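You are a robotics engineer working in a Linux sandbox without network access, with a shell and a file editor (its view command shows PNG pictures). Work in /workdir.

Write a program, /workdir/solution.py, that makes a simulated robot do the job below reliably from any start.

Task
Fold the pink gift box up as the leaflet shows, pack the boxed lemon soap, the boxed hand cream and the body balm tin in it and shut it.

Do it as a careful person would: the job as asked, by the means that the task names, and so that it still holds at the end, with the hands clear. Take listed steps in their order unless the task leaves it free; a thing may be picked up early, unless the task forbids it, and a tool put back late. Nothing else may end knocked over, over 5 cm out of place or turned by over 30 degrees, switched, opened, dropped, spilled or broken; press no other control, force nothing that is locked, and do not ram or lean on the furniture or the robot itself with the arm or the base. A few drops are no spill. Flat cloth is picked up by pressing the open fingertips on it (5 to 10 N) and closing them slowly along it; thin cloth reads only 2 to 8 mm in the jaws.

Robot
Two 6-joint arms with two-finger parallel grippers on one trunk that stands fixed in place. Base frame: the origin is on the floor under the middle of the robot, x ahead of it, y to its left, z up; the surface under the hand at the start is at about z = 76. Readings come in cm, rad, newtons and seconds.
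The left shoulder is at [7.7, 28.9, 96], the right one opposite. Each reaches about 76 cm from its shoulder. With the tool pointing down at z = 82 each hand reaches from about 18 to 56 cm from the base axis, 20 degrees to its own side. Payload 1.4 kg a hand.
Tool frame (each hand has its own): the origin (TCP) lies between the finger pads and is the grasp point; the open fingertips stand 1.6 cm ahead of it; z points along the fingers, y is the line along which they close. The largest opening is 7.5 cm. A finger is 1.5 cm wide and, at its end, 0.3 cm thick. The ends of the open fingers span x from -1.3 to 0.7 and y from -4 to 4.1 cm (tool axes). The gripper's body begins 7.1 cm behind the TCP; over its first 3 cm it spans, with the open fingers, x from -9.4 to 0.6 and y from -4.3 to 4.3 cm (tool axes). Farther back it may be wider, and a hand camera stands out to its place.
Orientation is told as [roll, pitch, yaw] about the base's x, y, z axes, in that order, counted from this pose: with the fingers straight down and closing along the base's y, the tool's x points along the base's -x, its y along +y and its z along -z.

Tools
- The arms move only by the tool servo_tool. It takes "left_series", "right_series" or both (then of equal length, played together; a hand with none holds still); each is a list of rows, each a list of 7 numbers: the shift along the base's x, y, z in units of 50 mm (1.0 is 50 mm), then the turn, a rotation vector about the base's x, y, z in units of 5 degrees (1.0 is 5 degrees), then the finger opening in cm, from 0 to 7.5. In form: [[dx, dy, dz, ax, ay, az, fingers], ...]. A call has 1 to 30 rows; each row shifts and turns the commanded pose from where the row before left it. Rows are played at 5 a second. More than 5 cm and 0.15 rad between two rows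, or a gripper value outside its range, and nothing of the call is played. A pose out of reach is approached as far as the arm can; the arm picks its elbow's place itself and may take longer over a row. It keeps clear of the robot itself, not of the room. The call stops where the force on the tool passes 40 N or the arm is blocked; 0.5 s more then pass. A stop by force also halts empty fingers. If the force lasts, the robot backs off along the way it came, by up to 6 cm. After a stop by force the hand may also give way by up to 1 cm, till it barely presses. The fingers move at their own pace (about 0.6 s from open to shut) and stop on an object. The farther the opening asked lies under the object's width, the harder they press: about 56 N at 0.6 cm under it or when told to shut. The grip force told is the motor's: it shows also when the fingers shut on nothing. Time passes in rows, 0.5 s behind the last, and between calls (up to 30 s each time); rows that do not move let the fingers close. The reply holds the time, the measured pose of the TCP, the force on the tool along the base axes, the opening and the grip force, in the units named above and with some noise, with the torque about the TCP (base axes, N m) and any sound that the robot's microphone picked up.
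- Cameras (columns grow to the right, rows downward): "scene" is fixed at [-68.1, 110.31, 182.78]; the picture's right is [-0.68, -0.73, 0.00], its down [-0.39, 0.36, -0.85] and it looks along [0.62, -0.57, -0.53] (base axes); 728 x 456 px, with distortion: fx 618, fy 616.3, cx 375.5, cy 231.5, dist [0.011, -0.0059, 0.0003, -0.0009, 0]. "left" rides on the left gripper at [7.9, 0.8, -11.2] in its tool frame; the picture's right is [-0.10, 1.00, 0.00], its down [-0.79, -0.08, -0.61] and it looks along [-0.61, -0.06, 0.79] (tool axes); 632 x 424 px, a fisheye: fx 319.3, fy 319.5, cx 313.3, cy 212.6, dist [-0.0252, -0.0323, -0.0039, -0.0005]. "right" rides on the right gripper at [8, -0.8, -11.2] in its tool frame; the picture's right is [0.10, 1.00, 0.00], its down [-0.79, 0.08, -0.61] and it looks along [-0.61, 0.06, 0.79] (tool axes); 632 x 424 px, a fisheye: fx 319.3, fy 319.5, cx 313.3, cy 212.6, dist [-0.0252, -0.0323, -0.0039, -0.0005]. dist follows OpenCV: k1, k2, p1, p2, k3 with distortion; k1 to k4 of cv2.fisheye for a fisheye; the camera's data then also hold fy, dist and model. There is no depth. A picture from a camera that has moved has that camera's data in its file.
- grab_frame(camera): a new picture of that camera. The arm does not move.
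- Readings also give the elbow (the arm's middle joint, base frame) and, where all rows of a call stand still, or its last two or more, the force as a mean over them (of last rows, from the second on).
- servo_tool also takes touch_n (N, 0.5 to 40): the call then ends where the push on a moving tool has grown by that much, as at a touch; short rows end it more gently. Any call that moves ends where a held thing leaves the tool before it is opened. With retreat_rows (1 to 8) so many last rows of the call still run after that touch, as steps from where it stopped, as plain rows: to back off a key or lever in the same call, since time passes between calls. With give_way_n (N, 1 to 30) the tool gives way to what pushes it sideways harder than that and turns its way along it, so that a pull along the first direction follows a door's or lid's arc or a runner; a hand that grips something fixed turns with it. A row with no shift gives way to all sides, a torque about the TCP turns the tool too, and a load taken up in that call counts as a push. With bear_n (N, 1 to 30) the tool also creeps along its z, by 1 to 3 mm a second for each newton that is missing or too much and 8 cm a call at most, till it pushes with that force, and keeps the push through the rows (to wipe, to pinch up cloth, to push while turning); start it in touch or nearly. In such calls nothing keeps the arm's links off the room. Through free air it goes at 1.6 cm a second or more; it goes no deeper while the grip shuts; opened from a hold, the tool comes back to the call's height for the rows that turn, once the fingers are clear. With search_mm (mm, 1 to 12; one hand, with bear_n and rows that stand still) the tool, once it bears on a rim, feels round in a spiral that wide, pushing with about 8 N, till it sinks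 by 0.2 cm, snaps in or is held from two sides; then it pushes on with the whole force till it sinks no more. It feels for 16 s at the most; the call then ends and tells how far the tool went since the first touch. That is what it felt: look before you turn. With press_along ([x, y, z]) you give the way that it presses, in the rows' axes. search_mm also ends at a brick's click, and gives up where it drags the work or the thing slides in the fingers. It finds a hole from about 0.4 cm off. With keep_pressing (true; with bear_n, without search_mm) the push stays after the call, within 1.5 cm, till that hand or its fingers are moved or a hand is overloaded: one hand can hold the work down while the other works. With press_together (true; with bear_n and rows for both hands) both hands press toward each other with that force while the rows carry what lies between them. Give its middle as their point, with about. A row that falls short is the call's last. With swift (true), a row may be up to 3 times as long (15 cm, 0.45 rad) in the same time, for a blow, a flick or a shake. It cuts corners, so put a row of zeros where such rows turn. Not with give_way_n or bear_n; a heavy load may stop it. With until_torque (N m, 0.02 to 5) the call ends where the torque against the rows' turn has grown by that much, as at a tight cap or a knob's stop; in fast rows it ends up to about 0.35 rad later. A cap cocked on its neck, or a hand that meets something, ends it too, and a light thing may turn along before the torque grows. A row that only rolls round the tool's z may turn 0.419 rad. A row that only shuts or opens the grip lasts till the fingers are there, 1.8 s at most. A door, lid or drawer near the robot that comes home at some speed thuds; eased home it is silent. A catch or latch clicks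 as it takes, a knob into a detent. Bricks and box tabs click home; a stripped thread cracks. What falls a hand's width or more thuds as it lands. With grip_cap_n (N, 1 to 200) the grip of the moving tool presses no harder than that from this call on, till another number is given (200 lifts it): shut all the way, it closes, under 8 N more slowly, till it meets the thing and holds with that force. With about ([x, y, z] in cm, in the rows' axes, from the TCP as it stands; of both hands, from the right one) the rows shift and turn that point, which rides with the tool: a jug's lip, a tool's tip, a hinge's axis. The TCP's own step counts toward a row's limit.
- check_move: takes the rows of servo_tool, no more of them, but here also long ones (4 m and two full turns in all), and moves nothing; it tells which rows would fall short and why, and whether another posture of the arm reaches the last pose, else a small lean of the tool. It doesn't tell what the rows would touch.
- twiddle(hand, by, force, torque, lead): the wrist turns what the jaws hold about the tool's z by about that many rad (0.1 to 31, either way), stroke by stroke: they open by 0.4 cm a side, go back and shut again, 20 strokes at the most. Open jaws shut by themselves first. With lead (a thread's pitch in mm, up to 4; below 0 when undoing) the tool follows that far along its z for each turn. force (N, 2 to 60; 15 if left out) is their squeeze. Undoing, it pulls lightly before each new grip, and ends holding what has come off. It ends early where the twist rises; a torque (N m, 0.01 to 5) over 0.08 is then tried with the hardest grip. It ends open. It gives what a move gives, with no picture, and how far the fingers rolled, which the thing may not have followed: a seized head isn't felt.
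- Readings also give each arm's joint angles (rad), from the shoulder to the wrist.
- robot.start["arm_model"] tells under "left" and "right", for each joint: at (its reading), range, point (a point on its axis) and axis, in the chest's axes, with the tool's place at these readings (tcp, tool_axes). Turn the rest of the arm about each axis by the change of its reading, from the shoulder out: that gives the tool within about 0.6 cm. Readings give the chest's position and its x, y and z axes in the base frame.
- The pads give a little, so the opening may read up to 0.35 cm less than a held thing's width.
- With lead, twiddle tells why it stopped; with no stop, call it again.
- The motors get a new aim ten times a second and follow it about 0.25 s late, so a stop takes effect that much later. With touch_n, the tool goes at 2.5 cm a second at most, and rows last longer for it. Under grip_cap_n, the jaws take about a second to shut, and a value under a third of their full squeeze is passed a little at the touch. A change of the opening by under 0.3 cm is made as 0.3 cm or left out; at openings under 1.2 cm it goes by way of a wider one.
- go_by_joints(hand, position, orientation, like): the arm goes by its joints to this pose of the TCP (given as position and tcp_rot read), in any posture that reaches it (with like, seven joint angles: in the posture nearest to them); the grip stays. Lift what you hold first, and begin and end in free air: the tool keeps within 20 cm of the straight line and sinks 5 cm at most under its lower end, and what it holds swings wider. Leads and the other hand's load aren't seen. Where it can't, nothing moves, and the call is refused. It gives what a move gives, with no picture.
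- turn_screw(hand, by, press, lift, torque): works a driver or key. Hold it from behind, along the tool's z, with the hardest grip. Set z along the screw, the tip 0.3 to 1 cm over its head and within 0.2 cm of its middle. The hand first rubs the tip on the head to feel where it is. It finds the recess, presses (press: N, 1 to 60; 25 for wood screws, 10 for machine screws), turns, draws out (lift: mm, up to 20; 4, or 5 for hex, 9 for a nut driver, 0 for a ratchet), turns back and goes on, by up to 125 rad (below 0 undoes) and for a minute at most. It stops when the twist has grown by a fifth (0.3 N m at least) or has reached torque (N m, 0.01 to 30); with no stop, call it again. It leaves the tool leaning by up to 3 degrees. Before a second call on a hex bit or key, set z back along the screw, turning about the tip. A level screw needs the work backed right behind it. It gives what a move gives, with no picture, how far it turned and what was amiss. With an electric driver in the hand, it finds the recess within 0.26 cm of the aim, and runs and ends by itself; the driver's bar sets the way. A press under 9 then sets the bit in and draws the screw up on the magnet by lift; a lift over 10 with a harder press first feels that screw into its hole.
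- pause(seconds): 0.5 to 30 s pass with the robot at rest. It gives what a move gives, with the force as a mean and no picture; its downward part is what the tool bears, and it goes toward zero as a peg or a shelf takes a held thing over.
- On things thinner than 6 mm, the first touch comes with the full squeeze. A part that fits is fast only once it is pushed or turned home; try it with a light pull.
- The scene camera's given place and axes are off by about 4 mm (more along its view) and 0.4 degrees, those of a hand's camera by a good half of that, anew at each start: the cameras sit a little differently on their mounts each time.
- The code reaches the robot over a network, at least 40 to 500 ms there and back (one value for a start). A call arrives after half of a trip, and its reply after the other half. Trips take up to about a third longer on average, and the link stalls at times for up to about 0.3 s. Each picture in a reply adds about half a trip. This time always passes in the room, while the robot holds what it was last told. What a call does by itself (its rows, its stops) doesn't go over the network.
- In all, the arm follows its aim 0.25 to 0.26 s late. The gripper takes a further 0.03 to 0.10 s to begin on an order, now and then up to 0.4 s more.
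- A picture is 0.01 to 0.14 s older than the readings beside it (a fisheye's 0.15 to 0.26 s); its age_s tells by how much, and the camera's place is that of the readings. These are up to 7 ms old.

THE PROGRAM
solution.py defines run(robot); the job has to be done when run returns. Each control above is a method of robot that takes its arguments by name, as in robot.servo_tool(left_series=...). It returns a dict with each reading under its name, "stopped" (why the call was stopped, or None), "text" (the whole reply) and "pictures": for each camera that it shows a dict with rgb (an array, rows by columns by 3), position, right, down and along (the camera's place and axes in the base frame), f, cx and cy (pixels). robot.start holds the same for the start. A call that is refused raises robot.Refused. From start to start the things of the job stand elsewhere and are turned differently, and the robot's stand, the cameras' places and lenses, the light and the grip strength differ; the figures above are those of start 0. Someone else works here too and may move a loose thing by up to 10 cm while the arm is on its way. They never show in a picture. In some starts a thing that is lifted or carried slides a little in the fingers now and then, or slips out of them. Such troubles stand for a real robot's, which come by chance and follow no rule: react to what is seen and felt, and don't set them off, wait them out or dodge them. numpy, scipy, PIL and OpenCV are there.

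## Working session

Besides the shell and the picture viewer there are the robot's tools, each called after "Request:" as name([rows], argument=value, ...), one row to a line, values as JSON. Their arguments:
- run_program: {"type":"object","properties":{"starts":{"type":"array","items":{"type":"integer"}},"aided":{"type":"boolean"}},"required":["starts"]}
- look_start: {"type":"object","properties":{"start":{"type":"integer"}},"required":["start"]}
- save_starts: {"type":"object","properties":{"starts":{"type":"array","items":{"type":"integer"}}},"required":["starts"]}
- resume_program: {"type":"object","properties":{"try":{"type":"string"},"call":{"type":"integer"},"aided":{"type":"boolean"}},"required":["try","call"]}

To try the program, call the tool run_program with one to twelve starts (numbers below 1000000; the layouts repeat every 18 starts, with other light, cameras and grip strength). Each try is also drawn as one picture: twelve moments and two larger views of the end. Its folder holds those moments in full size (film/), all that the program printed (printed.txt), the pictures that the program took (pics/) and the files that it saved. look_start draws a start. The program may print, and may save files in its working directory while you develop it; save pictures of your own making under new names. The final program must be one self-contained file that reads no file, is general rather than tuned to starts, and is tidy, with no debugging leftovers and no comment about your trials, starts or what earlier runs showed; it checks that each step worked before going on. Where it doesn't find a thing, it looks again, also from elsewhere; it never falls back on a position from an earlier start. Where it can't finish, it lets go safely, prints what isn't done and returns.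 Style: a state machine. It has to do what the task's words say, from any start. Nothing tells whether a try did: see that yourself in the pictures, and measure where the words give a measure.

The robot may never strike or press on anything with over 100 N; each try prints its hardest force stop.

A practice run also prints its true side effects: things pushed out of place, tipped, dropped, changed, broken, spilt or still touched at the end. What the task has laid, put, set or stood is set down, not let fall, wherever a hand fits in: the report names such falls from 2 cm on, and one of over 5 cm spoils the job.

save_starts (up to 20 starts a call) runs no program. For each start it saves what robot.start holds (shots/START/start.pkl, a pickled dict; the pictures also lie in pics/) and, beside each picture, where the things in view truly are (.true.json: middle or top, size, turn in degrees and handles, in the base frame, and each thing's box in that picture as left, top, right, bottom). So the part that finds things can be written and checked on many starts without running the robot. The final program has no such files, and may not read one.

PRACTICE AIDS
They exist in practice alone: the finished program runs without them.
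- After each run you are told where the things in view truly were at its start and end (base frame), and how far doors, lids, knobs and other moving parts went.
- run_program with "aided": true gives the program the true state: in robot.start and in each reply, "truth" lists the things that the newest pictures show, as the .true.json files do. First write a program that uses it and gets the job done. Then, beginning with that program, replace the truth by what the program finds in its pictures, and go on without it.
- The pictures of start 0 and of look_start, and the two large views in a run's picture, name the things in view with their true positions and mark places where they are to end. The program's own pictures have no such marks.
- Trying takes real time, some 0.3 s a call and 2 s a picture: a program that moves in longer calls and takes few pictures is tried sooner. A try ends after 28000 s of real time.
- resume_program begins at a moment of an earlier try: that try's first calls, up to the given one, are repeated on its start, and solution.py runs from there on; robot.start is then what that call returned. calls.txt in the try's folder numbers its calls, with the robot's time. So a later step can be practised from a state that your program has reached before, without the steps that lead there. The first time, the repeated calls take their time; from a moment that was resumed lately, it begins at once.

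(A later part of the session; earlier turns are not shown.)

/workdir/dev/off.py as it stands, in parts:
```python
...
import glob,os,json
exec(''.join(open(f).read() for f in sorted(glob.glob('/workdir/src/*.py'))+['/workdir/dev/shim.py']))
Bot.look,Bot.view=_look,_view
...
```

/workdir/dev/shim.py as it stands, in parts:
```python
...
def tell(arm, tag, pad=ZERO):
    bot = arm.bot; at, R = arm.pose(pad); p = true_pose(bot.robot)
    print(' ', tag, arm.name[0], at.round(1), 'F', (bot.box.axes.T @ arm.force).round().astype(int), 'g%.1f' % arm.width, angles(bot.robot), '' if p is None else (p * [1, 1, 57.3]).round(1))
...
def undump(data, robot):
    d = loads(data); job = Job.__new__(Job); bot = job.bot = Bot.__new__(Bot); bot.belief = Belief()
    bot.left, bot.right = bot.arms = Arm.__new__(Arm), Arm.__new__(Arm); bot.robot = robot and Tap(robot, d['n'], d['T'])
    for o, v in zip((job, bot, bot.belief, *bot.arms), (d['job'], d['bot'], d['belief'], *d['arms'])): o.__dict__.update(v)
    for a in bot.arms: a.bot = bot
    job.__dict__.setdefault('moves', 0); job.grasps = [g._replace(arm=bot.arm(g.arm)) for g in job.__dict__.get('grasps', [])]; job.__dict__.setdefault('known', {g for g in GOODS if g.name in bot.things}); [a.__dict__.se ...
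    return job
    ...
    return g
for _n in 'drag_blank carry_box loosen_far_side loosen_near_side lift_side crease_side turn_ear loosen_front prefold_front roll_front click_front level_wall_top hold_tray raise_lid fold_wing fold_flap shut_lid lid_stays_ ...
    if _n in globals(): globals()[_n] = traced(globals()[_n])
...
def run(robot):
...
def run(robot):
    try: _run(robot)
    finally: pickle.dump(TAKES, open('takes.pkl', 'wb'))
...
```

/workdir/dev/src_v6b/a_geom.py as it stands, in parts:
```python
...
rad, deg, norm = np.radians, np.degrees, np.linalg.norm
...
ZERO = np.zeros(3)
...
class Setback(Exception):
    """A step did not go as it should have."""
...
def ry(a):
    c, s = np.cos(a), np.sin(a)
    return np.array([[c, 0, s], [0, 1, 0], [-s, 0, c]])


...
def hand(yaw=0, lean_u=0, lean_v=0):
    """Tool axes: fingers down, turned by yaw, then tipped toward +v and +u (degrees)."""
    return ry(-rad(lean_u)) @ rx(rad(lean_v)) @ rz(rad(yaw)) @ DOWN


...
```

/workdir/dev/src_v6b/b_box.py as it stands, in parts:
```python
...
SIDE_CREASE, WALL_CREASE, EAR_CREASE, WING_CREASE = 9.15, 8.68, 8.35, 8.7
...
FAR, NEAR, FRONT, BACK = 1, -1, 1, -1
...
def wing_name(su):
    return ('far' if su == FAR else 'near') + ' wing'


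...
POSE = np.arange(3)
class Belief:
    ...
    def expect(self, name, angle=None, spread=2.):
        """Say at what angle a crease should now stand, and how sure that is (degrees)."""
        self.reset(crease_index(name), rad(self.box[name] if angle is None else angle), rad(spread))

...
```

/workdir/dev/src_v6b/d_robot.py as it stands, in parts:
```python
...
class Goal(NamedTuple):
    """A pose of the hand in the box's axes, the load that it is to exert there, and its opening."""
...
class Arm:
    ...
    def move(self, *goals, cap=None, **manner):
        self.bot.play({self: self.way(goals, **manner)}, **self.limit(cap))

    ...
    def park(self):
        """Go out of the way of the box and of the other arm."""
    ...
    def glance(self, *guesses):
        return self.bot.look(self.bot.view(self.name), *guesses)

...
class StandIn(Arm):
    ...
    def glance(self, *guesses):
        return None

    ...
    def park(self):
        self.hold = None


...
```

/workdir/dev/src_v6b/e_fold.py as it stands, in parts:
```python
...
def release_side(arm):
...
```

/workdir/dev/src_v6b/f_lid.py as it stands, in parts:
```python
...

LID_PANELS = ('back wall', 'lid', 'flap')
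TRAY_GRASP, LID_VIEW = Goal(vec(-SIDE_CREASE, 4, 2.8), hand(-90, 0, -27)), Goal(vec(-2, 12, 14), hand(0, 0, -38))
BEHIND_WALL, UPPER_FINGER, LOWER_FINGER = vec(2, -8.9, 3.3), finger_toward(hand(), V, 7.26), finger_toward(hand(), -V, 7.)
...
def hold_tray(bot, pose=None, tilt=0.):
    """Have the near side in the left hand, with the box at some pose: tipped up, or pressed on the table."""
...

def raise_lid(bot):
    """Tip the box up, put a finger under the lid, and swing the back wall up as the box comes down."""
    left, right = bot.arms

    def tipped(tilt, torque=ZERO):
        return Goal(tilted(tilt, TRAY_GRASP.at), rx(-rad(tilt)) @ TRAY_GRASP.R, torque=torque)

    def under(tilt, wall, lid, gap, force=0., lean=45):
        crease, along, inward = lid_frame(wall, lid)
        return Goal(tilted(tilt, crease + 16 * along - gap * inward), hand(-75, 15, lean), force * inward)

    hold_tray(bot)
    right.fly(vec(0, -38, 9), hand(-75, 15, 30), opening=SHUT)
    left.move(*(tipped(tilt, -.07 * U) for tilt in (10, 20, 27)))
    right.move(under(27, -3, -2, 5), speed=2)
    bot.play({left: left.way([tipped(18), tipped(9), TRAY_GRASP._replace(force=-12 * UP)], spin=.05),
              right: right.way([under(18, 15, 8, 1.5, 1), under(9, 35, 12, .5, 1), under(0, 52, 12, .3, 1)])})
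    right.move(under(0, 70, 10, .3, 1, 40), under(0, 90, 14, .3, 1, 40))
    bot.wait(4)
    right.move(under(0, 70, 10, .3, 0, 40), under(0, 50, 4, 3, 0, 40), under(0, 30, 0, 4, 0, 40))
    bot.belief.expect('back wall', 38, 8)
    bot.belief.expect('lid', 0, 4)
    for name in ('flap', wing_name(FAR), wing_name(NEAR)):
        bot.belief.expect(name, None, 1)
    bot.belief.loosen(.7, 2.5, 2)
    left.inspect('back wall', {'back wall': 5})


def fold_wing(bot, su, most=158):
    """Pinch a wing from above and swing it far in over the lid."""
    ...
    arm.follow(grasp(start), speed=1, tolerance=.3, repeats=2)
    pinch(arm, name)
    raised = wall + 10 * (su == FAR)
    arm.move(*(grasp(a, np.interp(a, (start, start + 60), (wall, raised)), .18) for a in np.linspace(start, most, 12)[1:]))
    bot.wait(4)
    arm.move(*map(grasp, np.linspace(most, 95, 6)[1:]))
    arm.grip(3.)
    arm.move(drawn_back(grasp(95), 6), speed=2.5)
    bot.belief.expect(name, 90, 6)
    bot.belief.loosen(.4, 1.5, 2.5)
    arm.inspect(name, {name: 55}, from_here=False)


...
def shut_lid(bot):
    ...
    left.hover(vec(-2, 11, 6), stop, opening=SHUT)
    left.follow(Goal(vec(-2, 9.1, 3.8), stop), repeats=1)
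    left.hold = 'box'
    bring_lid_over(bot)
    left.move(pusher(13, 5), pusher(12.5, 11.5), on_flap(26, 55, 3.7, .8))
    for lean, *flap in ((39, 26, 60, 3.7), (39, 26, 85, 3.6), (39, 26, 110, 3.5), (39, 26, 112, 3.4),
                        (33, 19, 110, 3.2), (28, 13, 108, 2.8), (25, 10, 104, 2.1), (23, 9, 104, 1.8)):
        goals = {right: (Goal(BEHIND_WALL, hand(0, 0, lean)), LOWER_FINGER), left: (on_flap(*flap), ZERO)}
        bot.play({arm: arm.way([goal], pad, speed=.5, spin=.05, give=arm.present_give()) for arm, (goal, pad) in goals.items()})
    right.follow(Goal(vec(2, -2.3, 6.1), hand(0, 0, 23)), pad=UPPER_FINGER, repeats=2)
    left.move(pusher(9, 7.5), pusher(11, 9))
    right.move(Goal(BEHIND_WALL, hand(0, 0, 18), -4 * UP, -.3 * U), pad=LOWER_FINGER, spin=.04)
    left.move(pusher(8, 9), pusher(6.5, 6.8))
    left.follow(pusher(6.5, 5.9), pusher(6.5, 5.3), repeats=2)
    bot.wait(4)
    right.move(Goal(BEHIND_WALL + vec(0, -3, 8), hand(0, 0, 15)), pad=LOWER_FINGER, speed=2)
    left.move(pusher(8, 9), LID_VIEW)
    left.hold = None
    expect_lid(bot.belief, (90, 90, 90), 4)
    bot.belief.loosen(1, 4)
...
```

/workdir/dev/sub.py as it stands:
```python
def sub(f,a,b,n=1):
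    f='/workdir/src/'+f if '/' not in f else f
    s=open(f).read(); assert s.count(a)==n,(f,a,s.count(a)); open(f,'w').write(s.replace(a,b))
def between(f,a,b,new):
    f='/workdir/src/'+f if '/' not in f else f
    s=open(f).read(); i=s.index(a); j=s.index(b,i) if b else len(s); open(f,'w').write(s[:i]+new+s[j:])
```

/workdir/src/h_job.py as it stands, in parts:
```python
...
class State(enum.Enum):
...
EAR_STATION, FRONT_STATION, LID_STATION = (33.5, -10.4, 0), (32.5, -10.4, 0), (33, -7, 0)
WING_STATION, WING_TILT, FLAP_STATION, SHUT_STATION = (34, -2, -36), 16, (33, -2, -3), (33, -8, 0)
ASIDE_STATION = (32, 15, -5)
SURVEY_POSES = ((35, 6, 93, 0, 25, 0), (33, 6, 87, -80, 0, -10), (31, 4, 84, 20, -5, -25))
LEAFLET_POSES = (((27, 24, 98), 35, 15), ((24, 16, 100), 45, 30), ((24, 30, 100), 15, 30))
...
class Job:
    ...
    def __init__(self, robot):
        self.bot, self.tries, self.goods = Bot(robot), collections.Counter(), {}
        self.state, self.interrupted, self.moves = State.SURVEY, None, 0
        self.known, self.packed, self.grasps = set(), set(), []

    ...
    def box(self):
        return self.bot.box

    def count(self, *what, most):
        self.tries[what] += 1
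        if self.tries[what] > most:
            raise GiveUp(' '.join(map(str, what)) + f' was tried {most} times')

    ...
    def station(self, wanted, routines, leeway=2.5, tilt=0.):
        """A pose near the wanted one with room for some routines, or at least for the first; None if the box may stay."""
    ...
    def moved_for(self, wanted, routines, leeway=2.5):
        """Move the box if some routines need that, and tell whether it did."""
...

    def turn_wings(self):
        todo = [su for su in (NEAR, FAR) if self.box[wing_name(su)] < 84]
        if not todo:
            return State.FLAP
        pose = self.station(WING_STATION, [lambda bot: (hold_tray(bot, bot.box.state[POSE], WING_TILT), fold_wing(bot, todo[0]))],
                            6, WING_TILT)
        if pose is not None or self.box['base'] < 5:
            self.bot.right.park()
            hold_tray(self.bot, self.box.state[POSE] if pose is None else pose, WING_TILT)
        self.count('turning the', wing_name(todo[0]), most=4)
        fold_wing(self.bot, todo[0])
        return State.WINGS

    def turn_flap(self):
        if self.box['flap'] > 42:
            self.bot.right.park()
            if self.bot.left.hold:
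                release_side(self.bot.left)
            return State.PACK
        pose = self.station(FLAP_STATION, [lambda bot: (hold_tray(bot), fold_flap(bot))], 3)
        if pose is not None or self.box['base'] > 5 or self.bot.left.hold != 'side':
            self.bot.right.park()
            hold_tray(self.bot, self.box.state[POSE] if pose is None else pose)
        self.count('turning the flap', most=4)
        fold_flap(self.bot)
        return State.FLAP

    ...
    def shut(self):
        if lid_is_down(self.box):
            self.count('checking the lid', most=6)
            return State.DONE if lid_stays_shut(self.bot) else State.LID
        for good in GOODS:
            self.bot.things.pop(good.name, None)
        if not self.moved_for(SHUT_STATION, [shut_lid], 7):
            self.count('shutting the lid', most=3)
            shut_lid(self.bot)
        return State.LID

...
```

```bash
cd /workdir/dev; export OMP_NUM_THREADS=1; cat > /tmp/ed.py <<'E'
from sub import *
sub('f_lid.py','''def raise_lid(bot):
''','''def release_tray(bot):
    """Set the box down and tip its near side out to the stop: left leaning in, it would catch a wing of the lid."""
    if bot.box['base'] > 1:
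        hold_tray(bot, bot.box.state[POSE])
    (at, R), swing, crease = bot.left.pose(), ry(-rad(4)), -SIDE_CREASE * U
    bot.left.move(Goal(crease + swing @ (at - crease), swing @ R))
    release_side(bot.left)


def raise_lid(bot):
''')
sub('f_lid.py','''for arm, (goal, pad) in goals.items()})
''','''for arm, (goal, pad) in goals.items()})
        if norm(right.force) > JAM_FORCE:
            raise Setback('the lid jams')
''')
sub('f_lid.py','''LID_PANELS = ('back wall', 'lid', 'flap')
''','''LID_PANELS, JAM_FORCE = ('back wall', 'lid', 'flap'), 15
''')
sub('h_job.py','''WING_STATION, WING_TILT, FLAP_STATION, SHUT_STATION = (34, -2, -36), 16, (33, -2, -3), (33, -8, 0)
ASIDE_STATION = (32, 15, -5)
''','''WING_STATION, FLAP_STATION, SHUT_STATION, ASIDE_STATION = (34, -2, -36), (33, -2, -3), (33, -8, 0), (32, 15, -5)
''')
between('h_job.py','    def turn_wings(self):','        pose = self.station(FLAP_STATION','''    def turn_wings(self):
        """The box is tipped up for this, so that the lid stands steeply enough for the right hand."""
        todo = [su for su in (NEAR, FAR) if self.box[wing_name(su)] < 84]
        if not todo:
            self.wings_fresh = True
            return State.FLAP
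        tilt = np.clip(58 - self.box['back wall'] - self.box['lid'], 0, 16)
        pose = self.station(WING_STATION, [lambda bot: (hold_tray(bot, bot.box.state[POSE], tilt), fold_wing(bot, todo[0]))], 6, tilt)
        if pose is not None or self.box['base'] < tilt - 10 or self.bot.left.hold != 'side':
            self.bot.right.park()
            hold_tray(self.bot, self.box.state[POSE] if pose is None else pose, tilt)
        self.count('turning the', wing_name(todo[0]), most=5)
        fold_wing(self.bot, todo[0])
        return State.WINGS

    def turn_flap(self):
        if self.box['flap'] > 42:
            self.bot.right.park()
            if self.bot.left.hold:
                release_tray(self.bot)
            return State.PACK
''')
sub('h_job.py','''        if not self.moved_for(SHUT_STATION, [shut_lid], 7):
            self.count('shutting the lid', most=3)
''','''        if self.box['lid'] < 35 and not self.wings_fresh:  # a lid that did not come over may have caught on a wing
            for su in (NEAR, FAR):
                self.bot.belief.expect(wing_name(su), 80, 8)
            return State.WINGS
        if not self.moved_for(SHUT_STATION, [shut_lid], 7):
            self.count('shutting the lid', most=4)
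            self.wings_fresh = False
''')
sub('h_job.py','''        self.state, self.interrupted, self.moves = State.SURVEY, None, 0
''','''        self.state, self.interrupted, self.moves, self.wings_fresh = State.SURVEY, None, 0, False
''')
sub('/workdir/dev/shim.py',"job.__dict__.setdefault('moves', 0);","job.__dict__.setdefault('moves', 0); job.__dict__.setdefault('wings_fresh', True);")
sub('/workdir/dev/shim.py',"hold_tray raise_lid","hold_tray release_tray raise_lid")
E
PYTHONPATH=. python3 /tmp/ed.py; sed -n '/^class StandIn/,$p' ../src/d_robot.py; ls ../runs/113_start234/m4*.pkl ../runs/113_start234/m5*.pkl
```

```text
class StandIn(Arm):
    """An arm in a rehearsal: it goes straight from goal to goal."""

    def __init__(self, bot, arm):
        self.__dict__.update(arm.__dict__, bot=bot, least_margin=.06 + .06 * bot.slack, hold=None)

    def way(self, goals, pad=ZERO, opening=None, **_):
        return super().way(goals, pad, speed=99, spin=9, opening=opening)

    def order_toward(self, tip, R, give, opening, before):
        links, margin = self.reach(tip, R)
        if margin < self.least_margin:
            raise Setback(f'a place is out of the {self.name} arm\'s reach')
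        return self.order_for(links, give)

    def follow(self, *goals, pad=ZERO, **_):
        self.move(*goals, pad=pad)

    def fly_to(self, links, opening=None, floor=0.):
        self.bot.play({self: [(self.order_for(links, NO_GIVE), NO_GIVE, self.opening if opening is None else opening)]})

    def rise(self, height, opening=None):
        self.hold = None

    def glance(self, *guesses):
        return None

    def inspect(self, name, *guesses, **_):
        pass

    def park(self):
        self.hold = None


class Rehearsal(Bot):
    """Goes through moves in thought, with the box at some pose, and raises Setback where room is short."""

    def __init__(self, bot, pose, slack):
        self.belief, self.slack, self.heard = copy.deepcopy(bot.belief), slack, ''
        self.belief.state[POSE] = pose
        self.left, self.right = self.arms = [StandIn(self, arm) for arm in bot.arms]
        self.things, self.fixed, self.caution = bot.things, bot.fixtures(), bot.caution

    def play(self, ways, **options):
        for arm, way in ways.items():
            for arm.order, arm.give, arm.opening in way:
                arm.joints, arm.width = arm.order - arm.give, max(arm.opening, .2)
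                other = self.other(arm)
                if (joint_margin(arm.order) < arm.least_margin - .035
                        or arm.plate_gap(arm.order, arm.opening) < self.slack + self.caution
                        or arm.gap(arm.links(), arm.opening, self.fixed) < self.slack
                        or other.hold and arm.gap(arm.links(), arm.opening, other.balls()) < self.slack + 1):
                    raise Setback(f'the {arm.name} arm has no room')

    def wait(self, seconds):
        pass


def tool_step(h, a, b):
    """The shift of the tool centre point and the turn of the hand between two postures."""
    (tip_a, R_a, *_), (tip_b, R_b, *_) = forward(h, a), forward(h, b)
    return tip_b - tip_a - (R_b - R_a) @ TIP, rotvec(R_b @ R_a.T)


def servo_rows(h, rows):
    """What servo_tool takes to lead a hand on from the first of these rows of (order, give, opening)."""
    steps = [(*tool_step(h, a[0], b[0]), b[2]) for a, b in zip(rows, rows[1:])]
    return [np.r_[shift / 5, deg(swing) / 5, opening].tolist() for shift, swing, opening in steps]
../runs/113_start234/m405.pkl
../runs/113_start234/m42.pkl
../runs/113_start234/m425.pkl
../runs/113_start234/m438.pkl
../runs/113_start234/m456.pkl
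../runs/113_start234/m462.pkl
../runs/113_start234/m476.pkl
../runs/113_start234/m494.pkl
../runs/113_start234/m50.pkl
../runs/113_start234/m511.pkl
../runs/113_start234/m523.pkl
../runs/113_start234/m540.pkl
../runs/113_start234/m558.pkl
../runs/113_start234/m571.pkl
../runs/113_start234/m590.pkl
```

```bash
cd /workdir/dev; export OMP_NUM_THREADS=1; cat > /tmp/ed.py <<'E'
from sub import *
sub('d_robot.py','least_margin=.06 + .06 * bot.slack, hold=None)','least_margin=.06 + .06 * bot.slack, hold=None, force=ZERO)')
sub('f_lid.py',"'flap'), 15\n","'flap'), 17\n")
E
PYTHONPATH=. python3 /tmp/ed.py; cat > e51.py <<'E'
def main(job):
    bot = job.bot
    if bot.robot.n == 456:
        bot.right.park()
        for lean in (4, 0, 2, 6, -3, 4):
            (at, R), swing, crease = bot.left.pose(), ry(-rad(lean)), -SIDE_CREASE * U
            bot.right.glance(); tell(bot.left, 'held')
            bot.left.move(Goal(crease + swing @ (at - crease), swing @ R))
            bot.right.glance(); tell(bot.left, f'lean {lean} tilt {bot.robot.T[""]["tilt"]}')
            release_side(bot.left); tell(bot.left, 'released')
            hold_tray(bot, bot.box.state[POSE])
    job.run()
E
./build.sh 113_start234:456 113_start234:590 e51.py
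```

```text
built
```

Request:
resume_program(try="113_start234", call=590, aided=true)

```text
start 234: the program ran to its end; ended at 1352 s after 125 calls; force stops 0; side effects: none; picture: runs/114_start234/film.png
truly, at the start (base frame, cm): pink gift box middle [43.7, -10.3, 76.1], turned 151.0 degrees; boxed lemon soap middle [68.1, -18.4, 78.3], turned 91.0 degrees; pink gift box inside top [43.7, -10.4, 76.3], turned 151.0 degrees; boxed hand cream middle [68.4, -4.4, 78.3], turned 91.0 degrees; body balm tin middle [68.7, 8.0, 78.2], turned 89.0 degrees; pink gift box back wall middle [38.2, -20.0, 76.1], turned to -0.0 degrees (shut 90.0, open 0.0); pink gift box lid middle [33.0, -29.4, 76.1], turned to -0.0 degrees (shut 90.0, open 0.0); pink gift box right front ear middle [39.1, 5.3, 76.1], turned to -0.0 degrees (shut 90.0, open 0.0); pink gift box right back ear middle [28.1, -14.2, 76.1], turned to 0.0 degrees (shut 90.0, open 0.0); pink gift box right lid wing middle [23.5, -24.4, 76.1], turned to 0.0 degrees (shut 90.0, open 0.0); pink gift box right side middle [33.5, -4.5, 76.1], turned to 0.0 degrees (shut 90.0, open 0.0); pink gift box left lid wing middle [42.1, -34.9, 76.1], turned to 0.0 degrees (shut 90.0, open 0.0); pink gift box left back ear middle [48.4, -25.7, 76.1], turned to 0.0 degrees (shut 90.0, open 0.0); pink gift box lid flap middle [27.9, -38.3, 76.1], turned to 0.0 degrees (shut 90.0, open 0.0); pink gift box front wall middle [49.3, -0.5, 76.1], turned to -0.0 degrees (shut 90.0, open 0.0); pink gift box wall top middle [50.7, 2.0, 76.1], turned to -0.0 degrees (shut 90.0, open 0.0)
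truly, at the end (base frame, cm): pink gift box middle [33.2, -4.7, 76.1], turned -176.0 degrees; pink gift box wall top middle [32.7, 3.7, 81.3], turned to 86.0 degrees (shut 90.0, open 0.0); pink gift box right front ear middle [26.4, 3.2, 78.7], turned to 89.6 degrees (shut 90.0, open 0.0); pink gift box front wall middle [32.6, 4.0, 78.7], turned to 89.5 degrees (shut 90.0, open 0.0); pink gift box inner wall middle [32.7, 3.3, 78.8], turned to 93.2 degrees (shut 90.0, open 0.0); pink gift box lid flap middle [32.7, 2.8, 78.5], turned to 85.2 degrees (shut 90.0, open 0.0); pink gift box back wall middle [33.8, -13.4, 78.7], turned to 87.7 degrees (shut 90.0, open 0.0); pink gift box right back ear middle [27.5, -13.4, 78.7], turned to 89.5 degrees (shut 90.0, open 0.0); pink gift box right side middle [24.1, -5.3, 78.7], turned to 89.7 degrees (shut 90.0, open 0.0); pink gift box right lid wing middle [24.6, -5.7, 78.9], turned to 89.8 degrees (shut 90.0, open 0.0); pink gift box lid middle [33.3, -5.4, 80.9], turned to 94.5 degrees (shut 90.0, open 0.0); pink gift box left side middle [42.4, -4.0, 78.7], turned to 89.7 degrees (shut 90.0, open 0.0); pink gift box left lid wing middle [42.0, -4.5, 78.9], turned to 88.8 degrees (shut 90.0, open 0.0); gift box leaflet middle [48.7, 46.3, 89.3], turned -72.0 degrees
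truly, parts that move: pink gift box back wall turns from 90 (shut) to 0 (open) degrees: -0 at the start, -2 to 90.6 on the way, 87.7 at the end; pink gift box lid turns from 90 (shut) to 0 (open) degrees: -0 at the start, -1.1 to 94.7 on the way, 94.5 at the end; pink gift box right front ear turns from 90 (shut) to 0 (open) degrees: -0 at the start, -17.1 to 151.7 on the way, 89.6 at the end; pink gift box right back ear turns from 90 (shut) to 0 (open) degrees: 0 at the start, -17.1 to 149.8 on the way, 89.5 at the end; pink gift box right lid wing turns from 90 (shut) to 0 (open) degrees: 0 at the start, 0 to 153.4 on the way, 89.8 at the end; pink gift box right side turns from 90 (shut) to 0 (open) degrees: 0 at the start, 0 to 142.4 on the way, 89.7 at the end; pink gift box left lid wing turns from 90 (shut) to 0 (open) degrees: 0 at the start, 0 to 154.6 on the way, 88.8 at the end; pink gift box left back ear turns from 90 (shut) to 0 (open) degrees: 0 at the start, -19.1 to 150.2 on the way, 89.5 at the end
```

```bash
cd /workdir; cut -c1-170 runs/114_start234/log.txt
```

```text
> shut_lid @590 t1122
  look@594 l 169/249 s43 e[ 0.  -0.1  0.6] wt72/88
  look@598 r 54/62 s8 e[-0.2 -0.2  0.3] wt72/88
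Setback: the lid jams.
## RECOVER @608 t1159 fw90 wt87 iw92 bw90 l40 f64 Fs89? Ffe90? Fbe91 Fw90 Ns92? Nfe90 Nbe91 Nw87 [32.8  0.5 -1. ] [0.0, 7.08]
  look@621 l 202/210 s8 e[-0.  -0.1 -0.5] wt72/87 Ns96/91
  look@625 r 172/188 s2 e[-0.1 -0.  -0.3] wt72/87 Ns96/91
## LID @625 t1194 fw90? wt87 iw92 bw37 l17 f62 Fs89 Ffe90? Fbe87 Fw90 Ns91 Nfe90? Nbe88 Nw86 [32.8  0.6 -1. ] []
## WINGS @625 t1194 fw90? wt87 iw92 bw37 l17 f62 Fs89 Ffe90? Fbe87 Fw90 Ns91 Nfe90? Nbe88 Nw86 [32.8  0.6 -1. ] []
> hold_tray [ 35.  -2. -36.] 3.295788391528168 @627 t1202
  look@629 l 146/187 s4 e[-0.1 -0.2  0.3] wt72/87 Ns96/91
  look@636 l 123/133 s0 e[-0.4 -0.2  0.3] wt72/87 Ns96/90
  = fw89 wt87 iw92 bw37 l17? f62? Fs89 Ffe90 Fbe87 Fw90 Ns90 Nfe90 Nbe87 Nw86? [ 35.3  -1.8 -36. ]
> fold_wing -1 @636 t1215
  look@638 r 209/222 s4 e[-0.5 -0.3  0.1] wt66/87 Ns96/90
  ? Nw 19/22 sd1.2 91/91
  look@648 r 184/221 s8 e[-0.1 -0.1  0.2] wt62/86 f61/16
  ? Nw 19/22 sd1.2 91/91
  = fw89 wt86 iw93 bw35 l17 f16 Fs89? Ffe90 Fbe87? Fw90? Ns89 Nfe90 Nbe87 Nw91 [ 35.4  -2.  -36. ]
## FLAP @648 t1248 fw89 wt86 iw93 bw35 l17 f16 Fs89? Ffe90 Fbe87? Fw90? Ns89 Nfe90 Nbe87 Nw91 [ 35.4  -2.  -36. ] []
> release_tray @650 t1254
> hold_tray [ 35.3  -2.1 -35.8] @650 t1254
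  look@655 l 120/131 s1 e[-0.4 -0.1 -0.9] wt62/86 f61/16
  = fw90 wt86 iw93 bw35 l17? f16 Fs89 Ffe90 Fbe87 Fw90? Ns90 Nfe90 Nbe87 Nw91? [ 35.6  -1.8 -35. ]
  look@660 l 142/219 s2 e[-0.3 -0.4  0.6] wt62/86 f61/16 Nbe90/87
  = fw89 wt86 iw93 bw35 l17? f16 Fs89 Ffe90 Fbe87? Fw90? Ns89 Nfe90 Nbe87 Nw91 [ 35.5  -1.8 -36. ]
## PACK @660 t1263 fw89 wt86 iw93 bw35 l17? f16 Fs89 Ffe90 Fbe87? Fw90? Ns89 Nfe90 Nbe87 Nw91 [ 35.5  -1.8 -36. ] []
## LID @660 t1263 fw89 wt86 iw93 bw35 l17? f16 Fs89 Ffe90 Fbe87? Fw90? Ns89 Nfe90 Nbe87 Nw91 [ 35.5  -1.8 -36. ] []
> carry_box left -1 [33. -6.  0.] @660 t1263
  look@662 l 172/215 s10 e[-0.3 -0.3  0.4] wt62/86
  look@672 l 166/184 s2 e[-0.2 -0.1 -0.1] wt62/86 bw39/35 f61/16
  = fw89 wt86 iw93 bw35 l17 f16 Fs89? Ffe90 Fbe87? Fw90? Ns90 Nfe90 Nbe87 Nw91 [33.4 -5.3  0. ]
> shut_lid @672 t1279
  look@675 l 167/246 s7 e[-0.2 -0.1  0. ] wt62/86 l14/17 f64/16
  look@679 r 67/82 s17 e[-0.2 -0.3 -0. ] wt62/86 f59/16
  = fw90 wt86 iw93 bw88 l94 f85 Fs89? Ffe90 Fbe90 Fw89 Ns90? Nfe90 Nbe90 Nw90? [33.2 -4.7  4. ]
> lid_stays_shut @707 t1339
  ? l 47/48 sd1.5 94/94
  look@712 l 189/200 s7 e[ 0.3 -0.3 -0.3] wt62/86 f90/85
  ? l 47/48 sd1.5 94/94
  = fw90 wt86 iw93 bw88? l94 f85 Fs90 Ffe90 Fbe90? Fw89 Ns90 Nfe90 Nbe90? Nw90 [33.2 -4.7  4. ]
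END DONE calls 715 sim 1352 real 241 fw90 wt86 iw93 bw88 l94 f85 Fs90? Ffe90 Fbe90? Fw89? Ns90 Nfe90 Nbe90 Nw90
```

```bash
cd /workdir/dev; export OMP_NUM_THREADS=1; cat > /tmp/ed.py <<'E'
from sub import *
sub('f_lid.py','''    bot.belief.expect(name, 90, 6)
''','''    bot.belief.expect(name, 90, 6)
    if bot.box['flap'] > 30:  # the hand has pushed it back
        bot.belief.expect('flap', 20, 12)
''')
E
PYTHONPATH=. python3 /tmp/ed.py; ./build.sh 113_start234:456 113_start234:590 e51.py
```

```text
built
```

Request:
resume_program(try="113_start234", call=590, aided=true)

```text
start 234: the program ran to its end; ended at 1358 s after 121 calls; force stops 0; side effects: none; picture: runs/115_start234/film.png
truly, at the start (base frame, cm): pink gift box middle [43.7, -10.3, 76.1], turned 151.0 degrees; boxed lemon soap middle [68.1, -18.4, 78.3], turned 91.0 degrees; pink gift box inside top [43.7, -10.4, 76.3], turned 151.0 degrees; boxed hand cream middle [68.4, -4.4, 78.3], turned 91.0 degrees; body balm tin middle [68.7, 8.0, 78.2], turned 89.0 degrees; pink gift box back wall middle [38.2, -20.0, 76.1], turned to -0.0 degrees (shut 90.0, open 0.0); pink gift box lid middle [33.0, -29.4, 76.1], turned to -0.0 degrees (shut 90.0, open 0.0); pink gift box right front ear middle [39.1, 5.3, 76.1], turned to -0.0 degrees (shut 90.0, open 0.0); pink gift box right back ear middle [28.1, -14.2, 76.1], turned to 0.0 degrees (shut 90.0, open 0.0); pink gift box right lid wing middle [23.5, -24.4, 76.1], turned to 0.0 degrees (shut 90.0, open 0.0); pink gift box right side middle [33.5, -4.5, 76.1], turned to 0.0 degrees (shut 90.0, open 0.0); pink gift box left lid wing middle [42.1, -34.9, 76.1], turned to 0.0 degrees (shut 90.0, open 0.0); pink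 gift box left back ear middle [48.4, -25.7, 76.1], turned to 0.0 degrees (shut 90.0, open 0.0); pink gift box lid flap middle [27.9, -38.3, 76.1], turned to 0.0 degrees (shut 90.0, open 0.0); pink gift box front wall middle [49.3, -0.5, 76.1], turned to -0.0 degrees (shut 90.0, open 0.0); pink gift box wall top middle [50.7, 2.0, 76.1], turned to -0.0 degrees (shut 90.0, open 0.0)
truly, at the end (base frame, cm): pink gift box middle [33.1, -4.2, 76.1], turned -177.0 degrees; pink gift box wall top middle [32.6, 4.2, 81.3], turned to 85.9 degrees (shut 90.0, open 0.0); pink gift box right front ear middle [26.4, 3.8, 78.7], turned to 89.6 degrees (shut 90.0, open 0.0); pink gift box front wall middle [32.6, 4.5, 78.7], turned to 89.4 degrees (shut 90.0, open 0.0); pink gift box inner wall middle [32.6, 3.8, 78.8], turned to 93.3 degrees (shut 90.0, open 0.0); pink gift box lid flap middle [32.6, 3.5, 78.8], turned to 88.9 degrees (shut 90.0, open 0.0); pink gift box right lid wing middle [24.5, -4.9, 79.1], turned to 92.8 degrees (shut 90.0, open 0.0); pink gift box right side middle [23.9, -4.7, 78.7], turned to 89.3 degrees (shut 90.0, open 0.0); pink gift box lid middle [33.1, -4.7, 81.1], turned to 91.3 degrees (shut 90.0, open 0.0); pink gift box back wall middle [33.6, -12.8, 78.7], turned to 89.9 degrees (shut 90.0, open 0.0); pink gift box right back ear middle [27.2, -12.8, 78.7], turned to 89.6 degrees (shut 90.0, open 0.0); pink gift box left side middle [42.2, -3.6, 78.7], turned to 89.3 degrees (shut 90.0, open 0.0); gift box leaflet middle [48.7, 46.3, 89.3], turned -72.0 degrees
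truly, parts that move: pink gift box back wall turns from 90 (shut) to 0 (open) degrees: -0 at the start, -0 to 90.6 on the way, 89.9 at the end; pink gift box lid turns from 90 (shut) to 0 (open) degrees: -0 at the start, -0.6 to 91.3 on the way, 91.3 at the end; pink gift box right front ear turns from 90 (shut) to 0 (open) degrees: -0 at the start, -0 to 89.6 on the way, 89.6 at the end; pink gift box right back ear turns from 90 (shut) to 0 (open) degrees: 0 at the start, 0 to 91.1 on the way, 89.6 at the end; pink gift box right lid wing turns from 90 (shut) to 0 (open) degrees: 0 at the start, 0 to 156.5 on the way, 92.8 at the end; pink gift box right side turns from 90 (shut) to 0 (open) degrees: 0 at the start, 0 to 91.5 on the way, 89.3 at the end; pink gift box left lid wing turns from 90 (shut) to 0 (open) degrees: 0 at the start, 0 to 89.7 on the way, 89.5 at the end; pink gift box left back ear turns from 90 (shut) to 0 (open) degrees: 0 at the start, 0 to 91.1 on the way, 89.6 at the end
```

Request:
resume_program(try="113_start234", call=456, aided=true)

```text
start 234: the program ran to its end; ended at 1477 s after 369 calls; force stops 0; side effects: none; picture: runs/116_start234/film.png
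truly, at the start (base frame, cm): pink gift box middle [43.7, -10.3, 76.1], turned 151.0 degrees; boxed lemon soap middle [68.1, -18.4, 78.3], turned 91.0 degrees; pink gift box inside top [43.7, -10.4, 76.3], turned 151.0 degrees; boxed hand cream middle [68.4, -4.4, 78.3], turned 91.0 degrees; body balm tin middle [68.7, 8.0, 78.2], turned 89.0 degrees; pink gift box back wall middle [38.2, -20.0, 76.1], turned to -0.0 degrees (shut 90.0, open 0.0); pink gift box lid middle [33.0, -29.4, 76.1], turned to -0.0 degrees (shut 90.0, open 0.0); pink gift box right front ear middle [39.1, 5.3, 76.1], turned to -0.0 degrees (shut 90.0, open 0.0); pink gift box right back ear middle [28.1, -14.2, 76.1], turned to 0.0 degrees (shut 90.0, open 0.0); pink gift box right lid wing middle [23.5, -24.4, 76.1], turned to 0.0 degrees (shut 90.0, open 0.0); pink gift box right side middle [33.5, -4.5, 76.1], turned to 0.0 degrees (shut 90.0, open 0.0); pink gift box left lid wing middle [42.1, -34.9, 76.1], turned to 0.0 degrees (shut 90.0, open 0.0); pink gift box left back ear middle [48.4, -25.7, 76.1], turned to 0.0 degrees (shut 90.0, open 0.0); pink gift box lid flap middle [27.9, -38.3, 76.1], turned to 0.0 degrees (shut 90.0, open 0.0); pink gift box front wall middle [49.3, -0.5, 76.1], turned to -0.0 degrees (shut 90.0, open 0.0); pink gift box wall top middle [50.7, 2.0, 76.1], turned to -0.0 degrees (shut 90.0, open 0.0)
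truly, at the end (base frame, cm): pink gift box middle [32.9, -4.4, 76.1], turned -176.0 degrees; pink gift box wall top middle [32.3, 3.9, 81.3], turned to 86.1 degrees (shut 90.0, open 0.0); pink gift box right front ear middle [26.0, 3.4, 78.7], turned to 89.6 degrees (shut 90.0, open 0.0); pink gift box front wall middle [32.3, 4.2, 78.7], turned to 89.4 degrees (shut 90.0, open 0.0); pink gift box inner wall middle [32.3, 3.5, 78.8], turned to 93.1 degrees (shut 90.0, open 0.0); pink gift box lid flap middle [32.3, 3.2, 78.9], turned to 89.0 degrees (shut 90.0, open 0.0); pink gift box back wall middle [33.5, -13.1, 78.7], turned to 89.8 degrees (shut 90.0, open 0.0); pink gift box lid middle [32.9, -4.9, 81.1], turned to 91.2 degrees (shut 90.0, open 0.0); pink gift box right lid wing middle [24.3, -5.3, 79.1], turned to 92.3 degrees (shut 90.0, open 0.0); pink gift box right back ear middle [27.2, -13.2, 78.7], turned to 89.6 degrees (shut 90.0, open 0.0); pink gift box right side middle [23.7, -5.1, 78.7], turned to 89.3 degrees (shut 90.0, open 0.0); pink gift box left lid wing middle [41.6, -4.0, 79.1], turned to 89.3 degrees (shut 90.0, open 0.0); pink gift box left side middle [42.0, -3.8, 78.7], turned to 89.3 degrees (shut 90.0, open 0.0); gift box leaflet middle [48.7, 46.3, 89.3], turned -72.0 degrees
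truly, parts that move: pink gift box back wall turns from 90 (shut) to 0 (open) degrees: -0 at the start, -2 to 90.6 on the way, 89.8 at the end; pink gift box lid turns from 90 (shut) to 0 (open) degrees: -0 at the start, -1.9 to 91.2 on the way, 91.2 at the end; pink gift box right front ear turns from 90 (shut) to 0 (open) degrees: -0 at the start, -17.1 to 151.7 on the way, 89.6 at the end; pink gift box right back ear turns from 90 (shut) to 0 (open) degrees: 0 at the start, -17.1 to 149.8 on the way, 89.6 at the end; pink gift box right lid wing turns from 90 (shut) to 0 (open) degrees: 0 at the start, 0 to 156 on the way, 92.3 at the end; pink gift box right side turns from 90 (shut) to 0 (open) degrees: 0 at the start, 0 to 142.4 on the way, 89.3 at the end; pink gift box left lid wing turns from 90 (shut) to 0 (open) degrees: 0 at the start, 0 to 154.6 on the way, 89.3 at the end; pink gift box left back ear turns from 90 (shut) to 0 (open) degrees: 0 at the start, -19.1 to 150.2 on the way, 89.6 at the end
```

```bash
cd /workdir; grep -vE "look@|^  \?" runs/115_start234/log.txt | cut -c1-150; echo; grep -vE "look@|^  \?|good|pack_good|draw_" runs/116_start234/log.txt | cut -c1-170
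```

```text
> shut_lid @590 t1122
Setback: the lid jams.
## RECOVER @606 t1156 fw90 wt86 iw92? bw91 l40 f55 Fs89 Ffe90? Fbe91 Fw90 Ns92 Nfe90? Nbe91 Nw87 [32.8  0.2 -2. ] [0.0, 7.04]
## LID @623 t1192 fw90? wt86 iw93 bw45 l20 f55 Fs89 Ffe90? Fbe87 Fw90 Ns91 Nfe90? Nbe88 Nw87 [32.7  0.7 -2. ] []
## WINGS @623 t1192 fw90? wt86 iw93 bw45 l20 f55 Fs89 Ffe90? Fbe87 Fw90 Ns91 Nfe90? Nbe88 Nw87 [32.7  0.7 -2. ] []
> hold_tray [ 34.  -2. -36.] 0.0 @625 t1200
  = fw89 wt86 iw93 bw44 l20? f55 Fs89 Ffe90? Fbe87 Fw90 Ns89 Nfe90? Nbe87 Nw87 [ 34.4  -2.2 -36. ]
> fold_wing -1 @635 t1214
  = fw89 wt86 iw93 bw45 l19 f3 Fs89 Ffe90? Fbe87? Fw90 Ns90 Nfe90? Nbe87 Nw93 [ 34.3  -2.2 -36. ]
## FLAP @647 t1245 fw89 wt86 iw93 bw45 l19 f3 Fs89 Ffe90? Fbe87? Fw90 Ns90 Nfe90? Nbe87 Nw93 [ 34.3  -2.2 -36. ] []
> hold_tray [33. -4.  2.] @649 t1251
  = fw89 wt86 iw93 bw44 l19 f3 Fs89 Ffe90? Fbe87 Fw90? Ns90 Nfe90? Nbe87 Nw93 [33.3 -4.   2. ]
> fold_flap @655 t1258
  = fw89 wt86 iw93 bw31 l19 f55 Fs89 Ffe90? Fbe87? Fw90 Ns90 Nfe90? Nbe87 Nw93 [33.3 -4.   2. ]
> release_tray @668 t1287
  = fw89 wt86 iw93 bw30 l18 f55 Fs89 Ffe90? Fbe87 Fw90? Ns89 Nfe90? Nbe87 Nw93 [33.2 -3.9  2. ]
## PACK @673 t1292 fw89 wt86 iw93 bw30 l18 f55 Fs89 Ffe90? Fbe87 Fw90? Ns89 Nfe90? Nbe87 Nw93 [33.2 -3.9  2. ] []
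## LID @673 t1292 fw89 wt86 iw93 bw30 l18 f55 Fs89 Ffe90? Fbe87 Fw90? Ns89 Nfe90? Nbe87 Nw93 [33.2 -3.9  2. ] []
> shut_lid @673 t1292
  = fw89 wt86 iw93? bw90 l91 f89 Fs89 Ffe90? Fbe90 Fw90 Ns89 Nfe90? Nbe90 Nw93 [33.1 -4.2  3. ]
> lid_stays_shut @703 t1345
  = fw89 wt86 iw93 bw90 l91 f89 Fs89 Ffe90? Fbe90? Fw90 Ns89 Nfe90? Nbe90 Nw93 [33.1 -4.2  3. ]
END DONE calls 711 sim 1358 real 251 fw89 wt86 iw93 bw90 l91 f89 Fs89 Ffe90? Fbe90? Fw90 Ns89 Nfe90? Nbe90 Nw93

  held l [-8.8  4.3  2.4] F [-1  0 10] g0.2 fw89 wt88 iw92 bw40 f55 Fs89 Ffe90 Fbe87 Fw90? Ns92 Nfe90 Nbe88 Nw89? [32.9 -1.9 -3. ]
  lean 4 tilt 5 l [-9.2  4.3  2.2] F [ 1 -1  0] g0.2 fw89 wt88 iw92 bw39 f55 Fs89 Ffe90 Fbe87 Fw90? Ns92 Nfe90 Nbe88 Nw89? [32.7 -1.8 -3. ]
  released l [-9.4  4.5  9.3] F [ 0 -1 -1] g4.0 fw89 wt88 iw92 bw38 f55 Fs89 Ffe90 Fbe87? Fw90? Ns92 Nfe90 Nbe88 Nw89? [32.7 -1.9 -4. ]
> hold_tray [32.6 -1.7 -3.9] @465 t895
  = fw89 wt88 iw92 bw38 f55 Fs89 Ffe90 Fbe87 Fw90? Ns92 Nfe90 Nbe88 Nw89? [32.6 -1.7 -4. ]
  held l [-9.   3.8  2.5] F [-1  0  9] g0.2 fw89 wt88 iw92 bw38 f55 Fs89 Ffe90 Fbe87 Fw90? Ns92 Nfe90 Nbe88 Nw89? [32.6 -1.7 -4. ]
  lean 0 tilt 2 l [-9.   3.7  2.5] F [0 1 0] g0.2 fw89 wt88 iw92 bw38 f55 Fs89 Ffe90 Fbe87 Fw90? Ns92 Nfe90 Nbe88 Nw89? [32.6 -1.7 -4. ]
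  released l [-9.4  4.5  9.2] F [0 0 0] g4.0 fw89 wt88 iw92 bw38 f55 Fs89 Ffe90 Fbe87 Fw90? Ns92 Nfe90 Nbe88 Nw89? [32.7 -1.8 -4. ]
> hold_tray [32.6 -2.  -3.6] @482 t913
  = fw89 wt88 iw92 bw38 f55 Fs89 Ffe90 Fbe87 Fw90? Ns92 Nfe90 Nbe88 Nw89? [32.7 -1.7 -4. ]
  held l [-9.   3.6  2.6] F [ 0 -2 11] g0.2 fw89 wt88 iw92 bw38 f55 Fs89 Ffe90 Fbe87 Fw90? Ns92 Nfe90 Nbe88 Nw89? [32.7 -1.7 -4. ]
  lean 2 tilt 4 l [-8.9  3.4  2.7] F [ 1 -1  0] g0.2 fw89 wt88 iw92 bw38 f55 Fs89 Ffe90 Fbe87 Fw90? Ns92 Nfe90 Nbe88 Nw89? [32.7 -1.6 -4. ]
  released l [-10.    3.9   9.4] F [-1  0 -1] g4.0 fw89 wt88 iw92 bw37 f55 Fs89 Ffe90 Fbe87 Fw90? Ns92 Nfe90 Nbe88 Nw89? [32.8 -1.6 -5. ]
> hold_tray [33.3 -2.  -5.2] @498 t929
  = fw89 wt87 iw92 bw37 f55 Fs89 Ffe90 Fbe87 Fw90? Ns91 Nfe90 Nbe88 Nw89? [33.2 -1.7 -6. ]
  held l [-9.   3.8  2.4] F [-1 -1 11] g0.2 fw89 wt87 iw92 bw37 f55 Fs89 Ffe90 Fbe87 Fw90? Ns91 Nfe90 Nbe88 Nw89? [33.2 -1.7 -6. ]
  lean 6 tilt 7 l [-9.2  3.7  2.4] F [1 0 0] g0.2 fw89 wt87 iw92 bw37 f55 Fs89 Ffe90 Fbe87 Fw90? Ns91 Nfe90 Nbe88 Nw89? [33.1 -1.7 -6. ]
  released l [-9.5  4.4  9.1] F [ 0  0 -2] g4.0 fw89 wt87 iw92 bw35 f55 Fs89 Ffe90 Fbe87 Fw90? Ns91 Nfe90 Nbe88 Nw89? [33.  -1.7 -7. ]
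> hold_tray [32.9 -2.  -6.9] @516 t948
  = fw89 wt87 iw92 bw35 f55 Fs89 Ffe90 Fbe87 Fw90? Ns91 Nfe90 Nbe87 Nw89? [32.8 -1.4 -7. ]
  held l [-9.   3.7  2.5] F [ 0 -2 11] g0.2 fw89 wt87 iw92 bw35 f55 Fs89 Ffe90 Fbe87 Fw90? Ns91 Nfe90 Nbe87 Nw89? [32.8 -1.4 -7. ]
  lean -3 tilt 0 l [-8.7  3.5  2.8] F [-1  1  0] g0.2 fw90 wt87 iw92 bw35 f55 Fs89 Ffe90 Fbe87 Fw90? Ns92 Nfe90 Nbe88 Nw89? [32.8 -1.4 -7. ]
  released l [-9.3  4.3  9.1] F [ 0  0 -1] g4.0 fw89 wt87 iw92 bw35 f55 Fs89 Ffe90 Fbe87 Fw90? Ns92 Nfe90 Nbe88 Nw89? [32.9 -1.4 -7. ]
> hold_tray [32.9 -1.7 -6.7] @534 t967
  = fw89 wt87 iw92 bw35 f55 Fs89 Ffe90 Fbe87 Fw90? Ns92 Nfe90 Nbe88 Nw89? [32.7 -1.3 -7. ]
  held l [-9.   3.8  2.4] F [-1  0 12] g0.2 fw89 wt87 iw92 bw35 f55 Fs89 Ffe90 Fbe87 Fw90? Ns92 Nfe90 Nbe88 Nw89? [32.7 -1.3 -7. ]
  lean 4 tilt 5 l [-9.   3.8  2.4] F [ 2 -2  0] g0.2 fw89 wt87 iw92 bw35 f55 Fs89 Ffe90 Fbe87 Fw90? Ns92 Nfe90 Nbe88 Nw89? [32.8 -1.  -7. ]
  released l [-9.6  4.4  9.1] F [ 0  0 -1] g4.0 fw89 wt87 iw92 bw34 f55 Fs89 Ffe90 Fbe87 Fw90? Ns92 Nfe90 Nbe88 Nw89? [32.9 -1.2 -7. ]
> hold_tray [33.  -1.3 -6.7] @552 t986
  = fw90 wt87 iw92 bw34 f55 Fs89 Ffe90 Fbe87 Fw90? Ns92 Nfe90 Nbe88 Nw89? [33.  -1.1 -7. ]
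> release_tray @562 t997
  = fw89 wt87 iw92 bw34 f55 Fs89 Ffe90 Fbe87 Fw90? Ns92 Nfe90 Nbe88 Nw89? [33.1 -1.1 -8. ]
## PACK @567 t1003 fw89 wt87 iw92 bw34 f55 Fs89 Ffe90 Fbe87 Fw90? Ns92 Nfe90 Nbe88 Nw89? [33.1 -1.1 -8. ] []
  = fw89? wt87 iw92? bw34? l-2? f55? Fs89 Ffe90? Fbe87? Fw90? Ns92? Nfe90 Nbe88? Nw89? [33.1 -1.1 -8. ]
  = fw89 wt87 iw92 bw34 l-2 f55 Fs89 Ffe90? Fbe87 Fw90 Ns92? Nfe90 Nbe88? Nw89 [33.1 -1.1 -8. ]
  = fw89 wt87 iw92 bw34 l-2? f55? Fs89 Ffe90 Fbe87 Fw90 Ns92 Nfe90 Nbe88 Nw89? [33.1 -1.1 -8. ]
  = fw89? wt87? iw92? bw34? l-2 f55 Fs89 Ffe90 Fbe87? Fw90 Ns92? Nfe90? Nbe88? Nw89 [33.1 -1.1 -8. ]
  = fw89 wt87 iw92 bw34? l-2 f55 Fs89 Ffe90 Fbe87 Fw90 Ns92? Nfe90 Nbe88? Nw89 [33.1 -1.1 -8. ]
  = fw89 wt87 iw92 bw34 l-2? f55 Fs89 Ffe90 Fbe87 Fw90? Ns92 Nfe90 Nbe88 Nw89? [33.1 -1.1 -8. ]
  = fw89 wt87 iw92 bw34? l-2? f55? Fs89? Ffe90? Fbe87? Fw90 Ns92 Nfe90 Nbe88? Nw89? [33.1 -1.1 -8. ]
  = fw89 wt87 iw92 bw34 l-2 f55? Fs89 Ffe90 Fbe87 Fw90? Ns92 Nfe90 Nbe88 Nw89? [33.1 -1.1 -8. ]
## LID @702 t1239 fw89 wt87 iw92 bw34 l-2 f55? Fs89 Ffe90 Fbe87 Fw90? Ns92 Nfe90 Nbe88 Nw89? [33.1 -1.1 -8. ] []
> shut_lid @702 t1239
Setback: the lid jams.
## RECOVER @719 t1274 fw90 wt86 iw93 bw91 l40 f55 Fs89? Ffe90 Fbe91 Fw90 Ns92? Nfe90 Nbe91 Nw89? [33.1  0.8 -4. ] [0.0, 7.04]
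## LID @735 t1308 fw90? wt86 iw93 bw45 l20 f55 Fs89 Ffe90? Fbe87 Fw90 Ns91 Nfe90? Nbe88 Nw87 [33.   1.3 -4. ] []
## WINGS @735 t1308 fw90? wt86 iw93 bw45 l20 f55 Fs89 Ffe90? Fbe87 Fw90 Ns91 Nfe90? Nbe88 Nw87 [33.   1.3 -4. ] []
> hold_tray [ 34.  -2. -36.] 0.0 @737 t1316
  = fw89 wt86 iw93 bw44 l20? f55? Fs89 Ffe90 Fbe87 Fw90? Ns90 Nfe90 Nbe87 Nw87 [ 34.3  -2.  -36. ]
> fold_wing -1 @747 t1330
  = fw89 wt86 iw93 bw44 l18 f5 Fs89? Ffe90 Fbe87? Fw89? Ns90 Nfe90 Nbe87 Nw93 [ 34.2  -2.  -36. ]
## FLAP @759 t1360 fw89 wt86 iw93 bw44 l18 f5 Fs89? Ffe90 Fbe87? Fw89? Ns90 Nfe90 Nbe87 Nw93 [ 34.2  -2.  -36. ] []
> hold_tray [33. -4.  2.] @761 t1368
  = fw89 wt86 iw93 bw44 l18? f5 Fs89 Ffe90 Fbe87 Fw89? Ns90 Nfe90 Nbe87 Nw93? [32.9 -4.   2. ]
> fold_flap @767 t1374
  = fw89 wt86 iw93 bw30 l18 f55 Fs89? Ffe90 Fbe87? Fw89? Ns90 Nfe90 Nbe87 Nw93 [33. -4.  2.]
> release_tray @780 t1405
  = fw89 wt86 iw93 bw29 l18 f55 Fs89 Ffe90 Fbe87? Fw89? Ns89 Nfe90 Nbe87 Nw93? [32.9 -4.   2. ]
## PACK @785 t1410 fw89 wt86 iw93 bw29 l18 f55 Fs89 Ffe90 Fbe87? Fw89? Ns89 Nfe90 Nbe87 Nw93? [32.9 -4.   2. ] []
## LID @785 t1410 fw89 wt86 iw93 bw29 l18 f55 Fs89 Ffe90 Fbe87? Fw89? Ns89 Nfe90 Nbe87 Nw93? [32.9 -4.   2. ] []
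> shut_lid @785 t1410
  = fw89 wt86 iw93 bw90 l91 f89 Fs89? Ffe90 Fbe90 Fw89 Ns89? Nfe90 Nbe90 Nw92? [32.9 -4.4  4. ]
> lid_stays_shut @817 t1464
  = fw89 wt86 iw93 bw90? l91 f89 Fs89 Ffe90 Fbe90? Fw89 Ns89 Nfe90 Nbe90? Nw92 [32.9 -4.4  4. ]
END DONE calls 825 sim 1477 real 599 fw89 wt86 iw93 bw90 l91 f89 Fs89? Ffe90 Fbe90? Fw89? Ns89 Nfe90 Nbe90 Nw92
```

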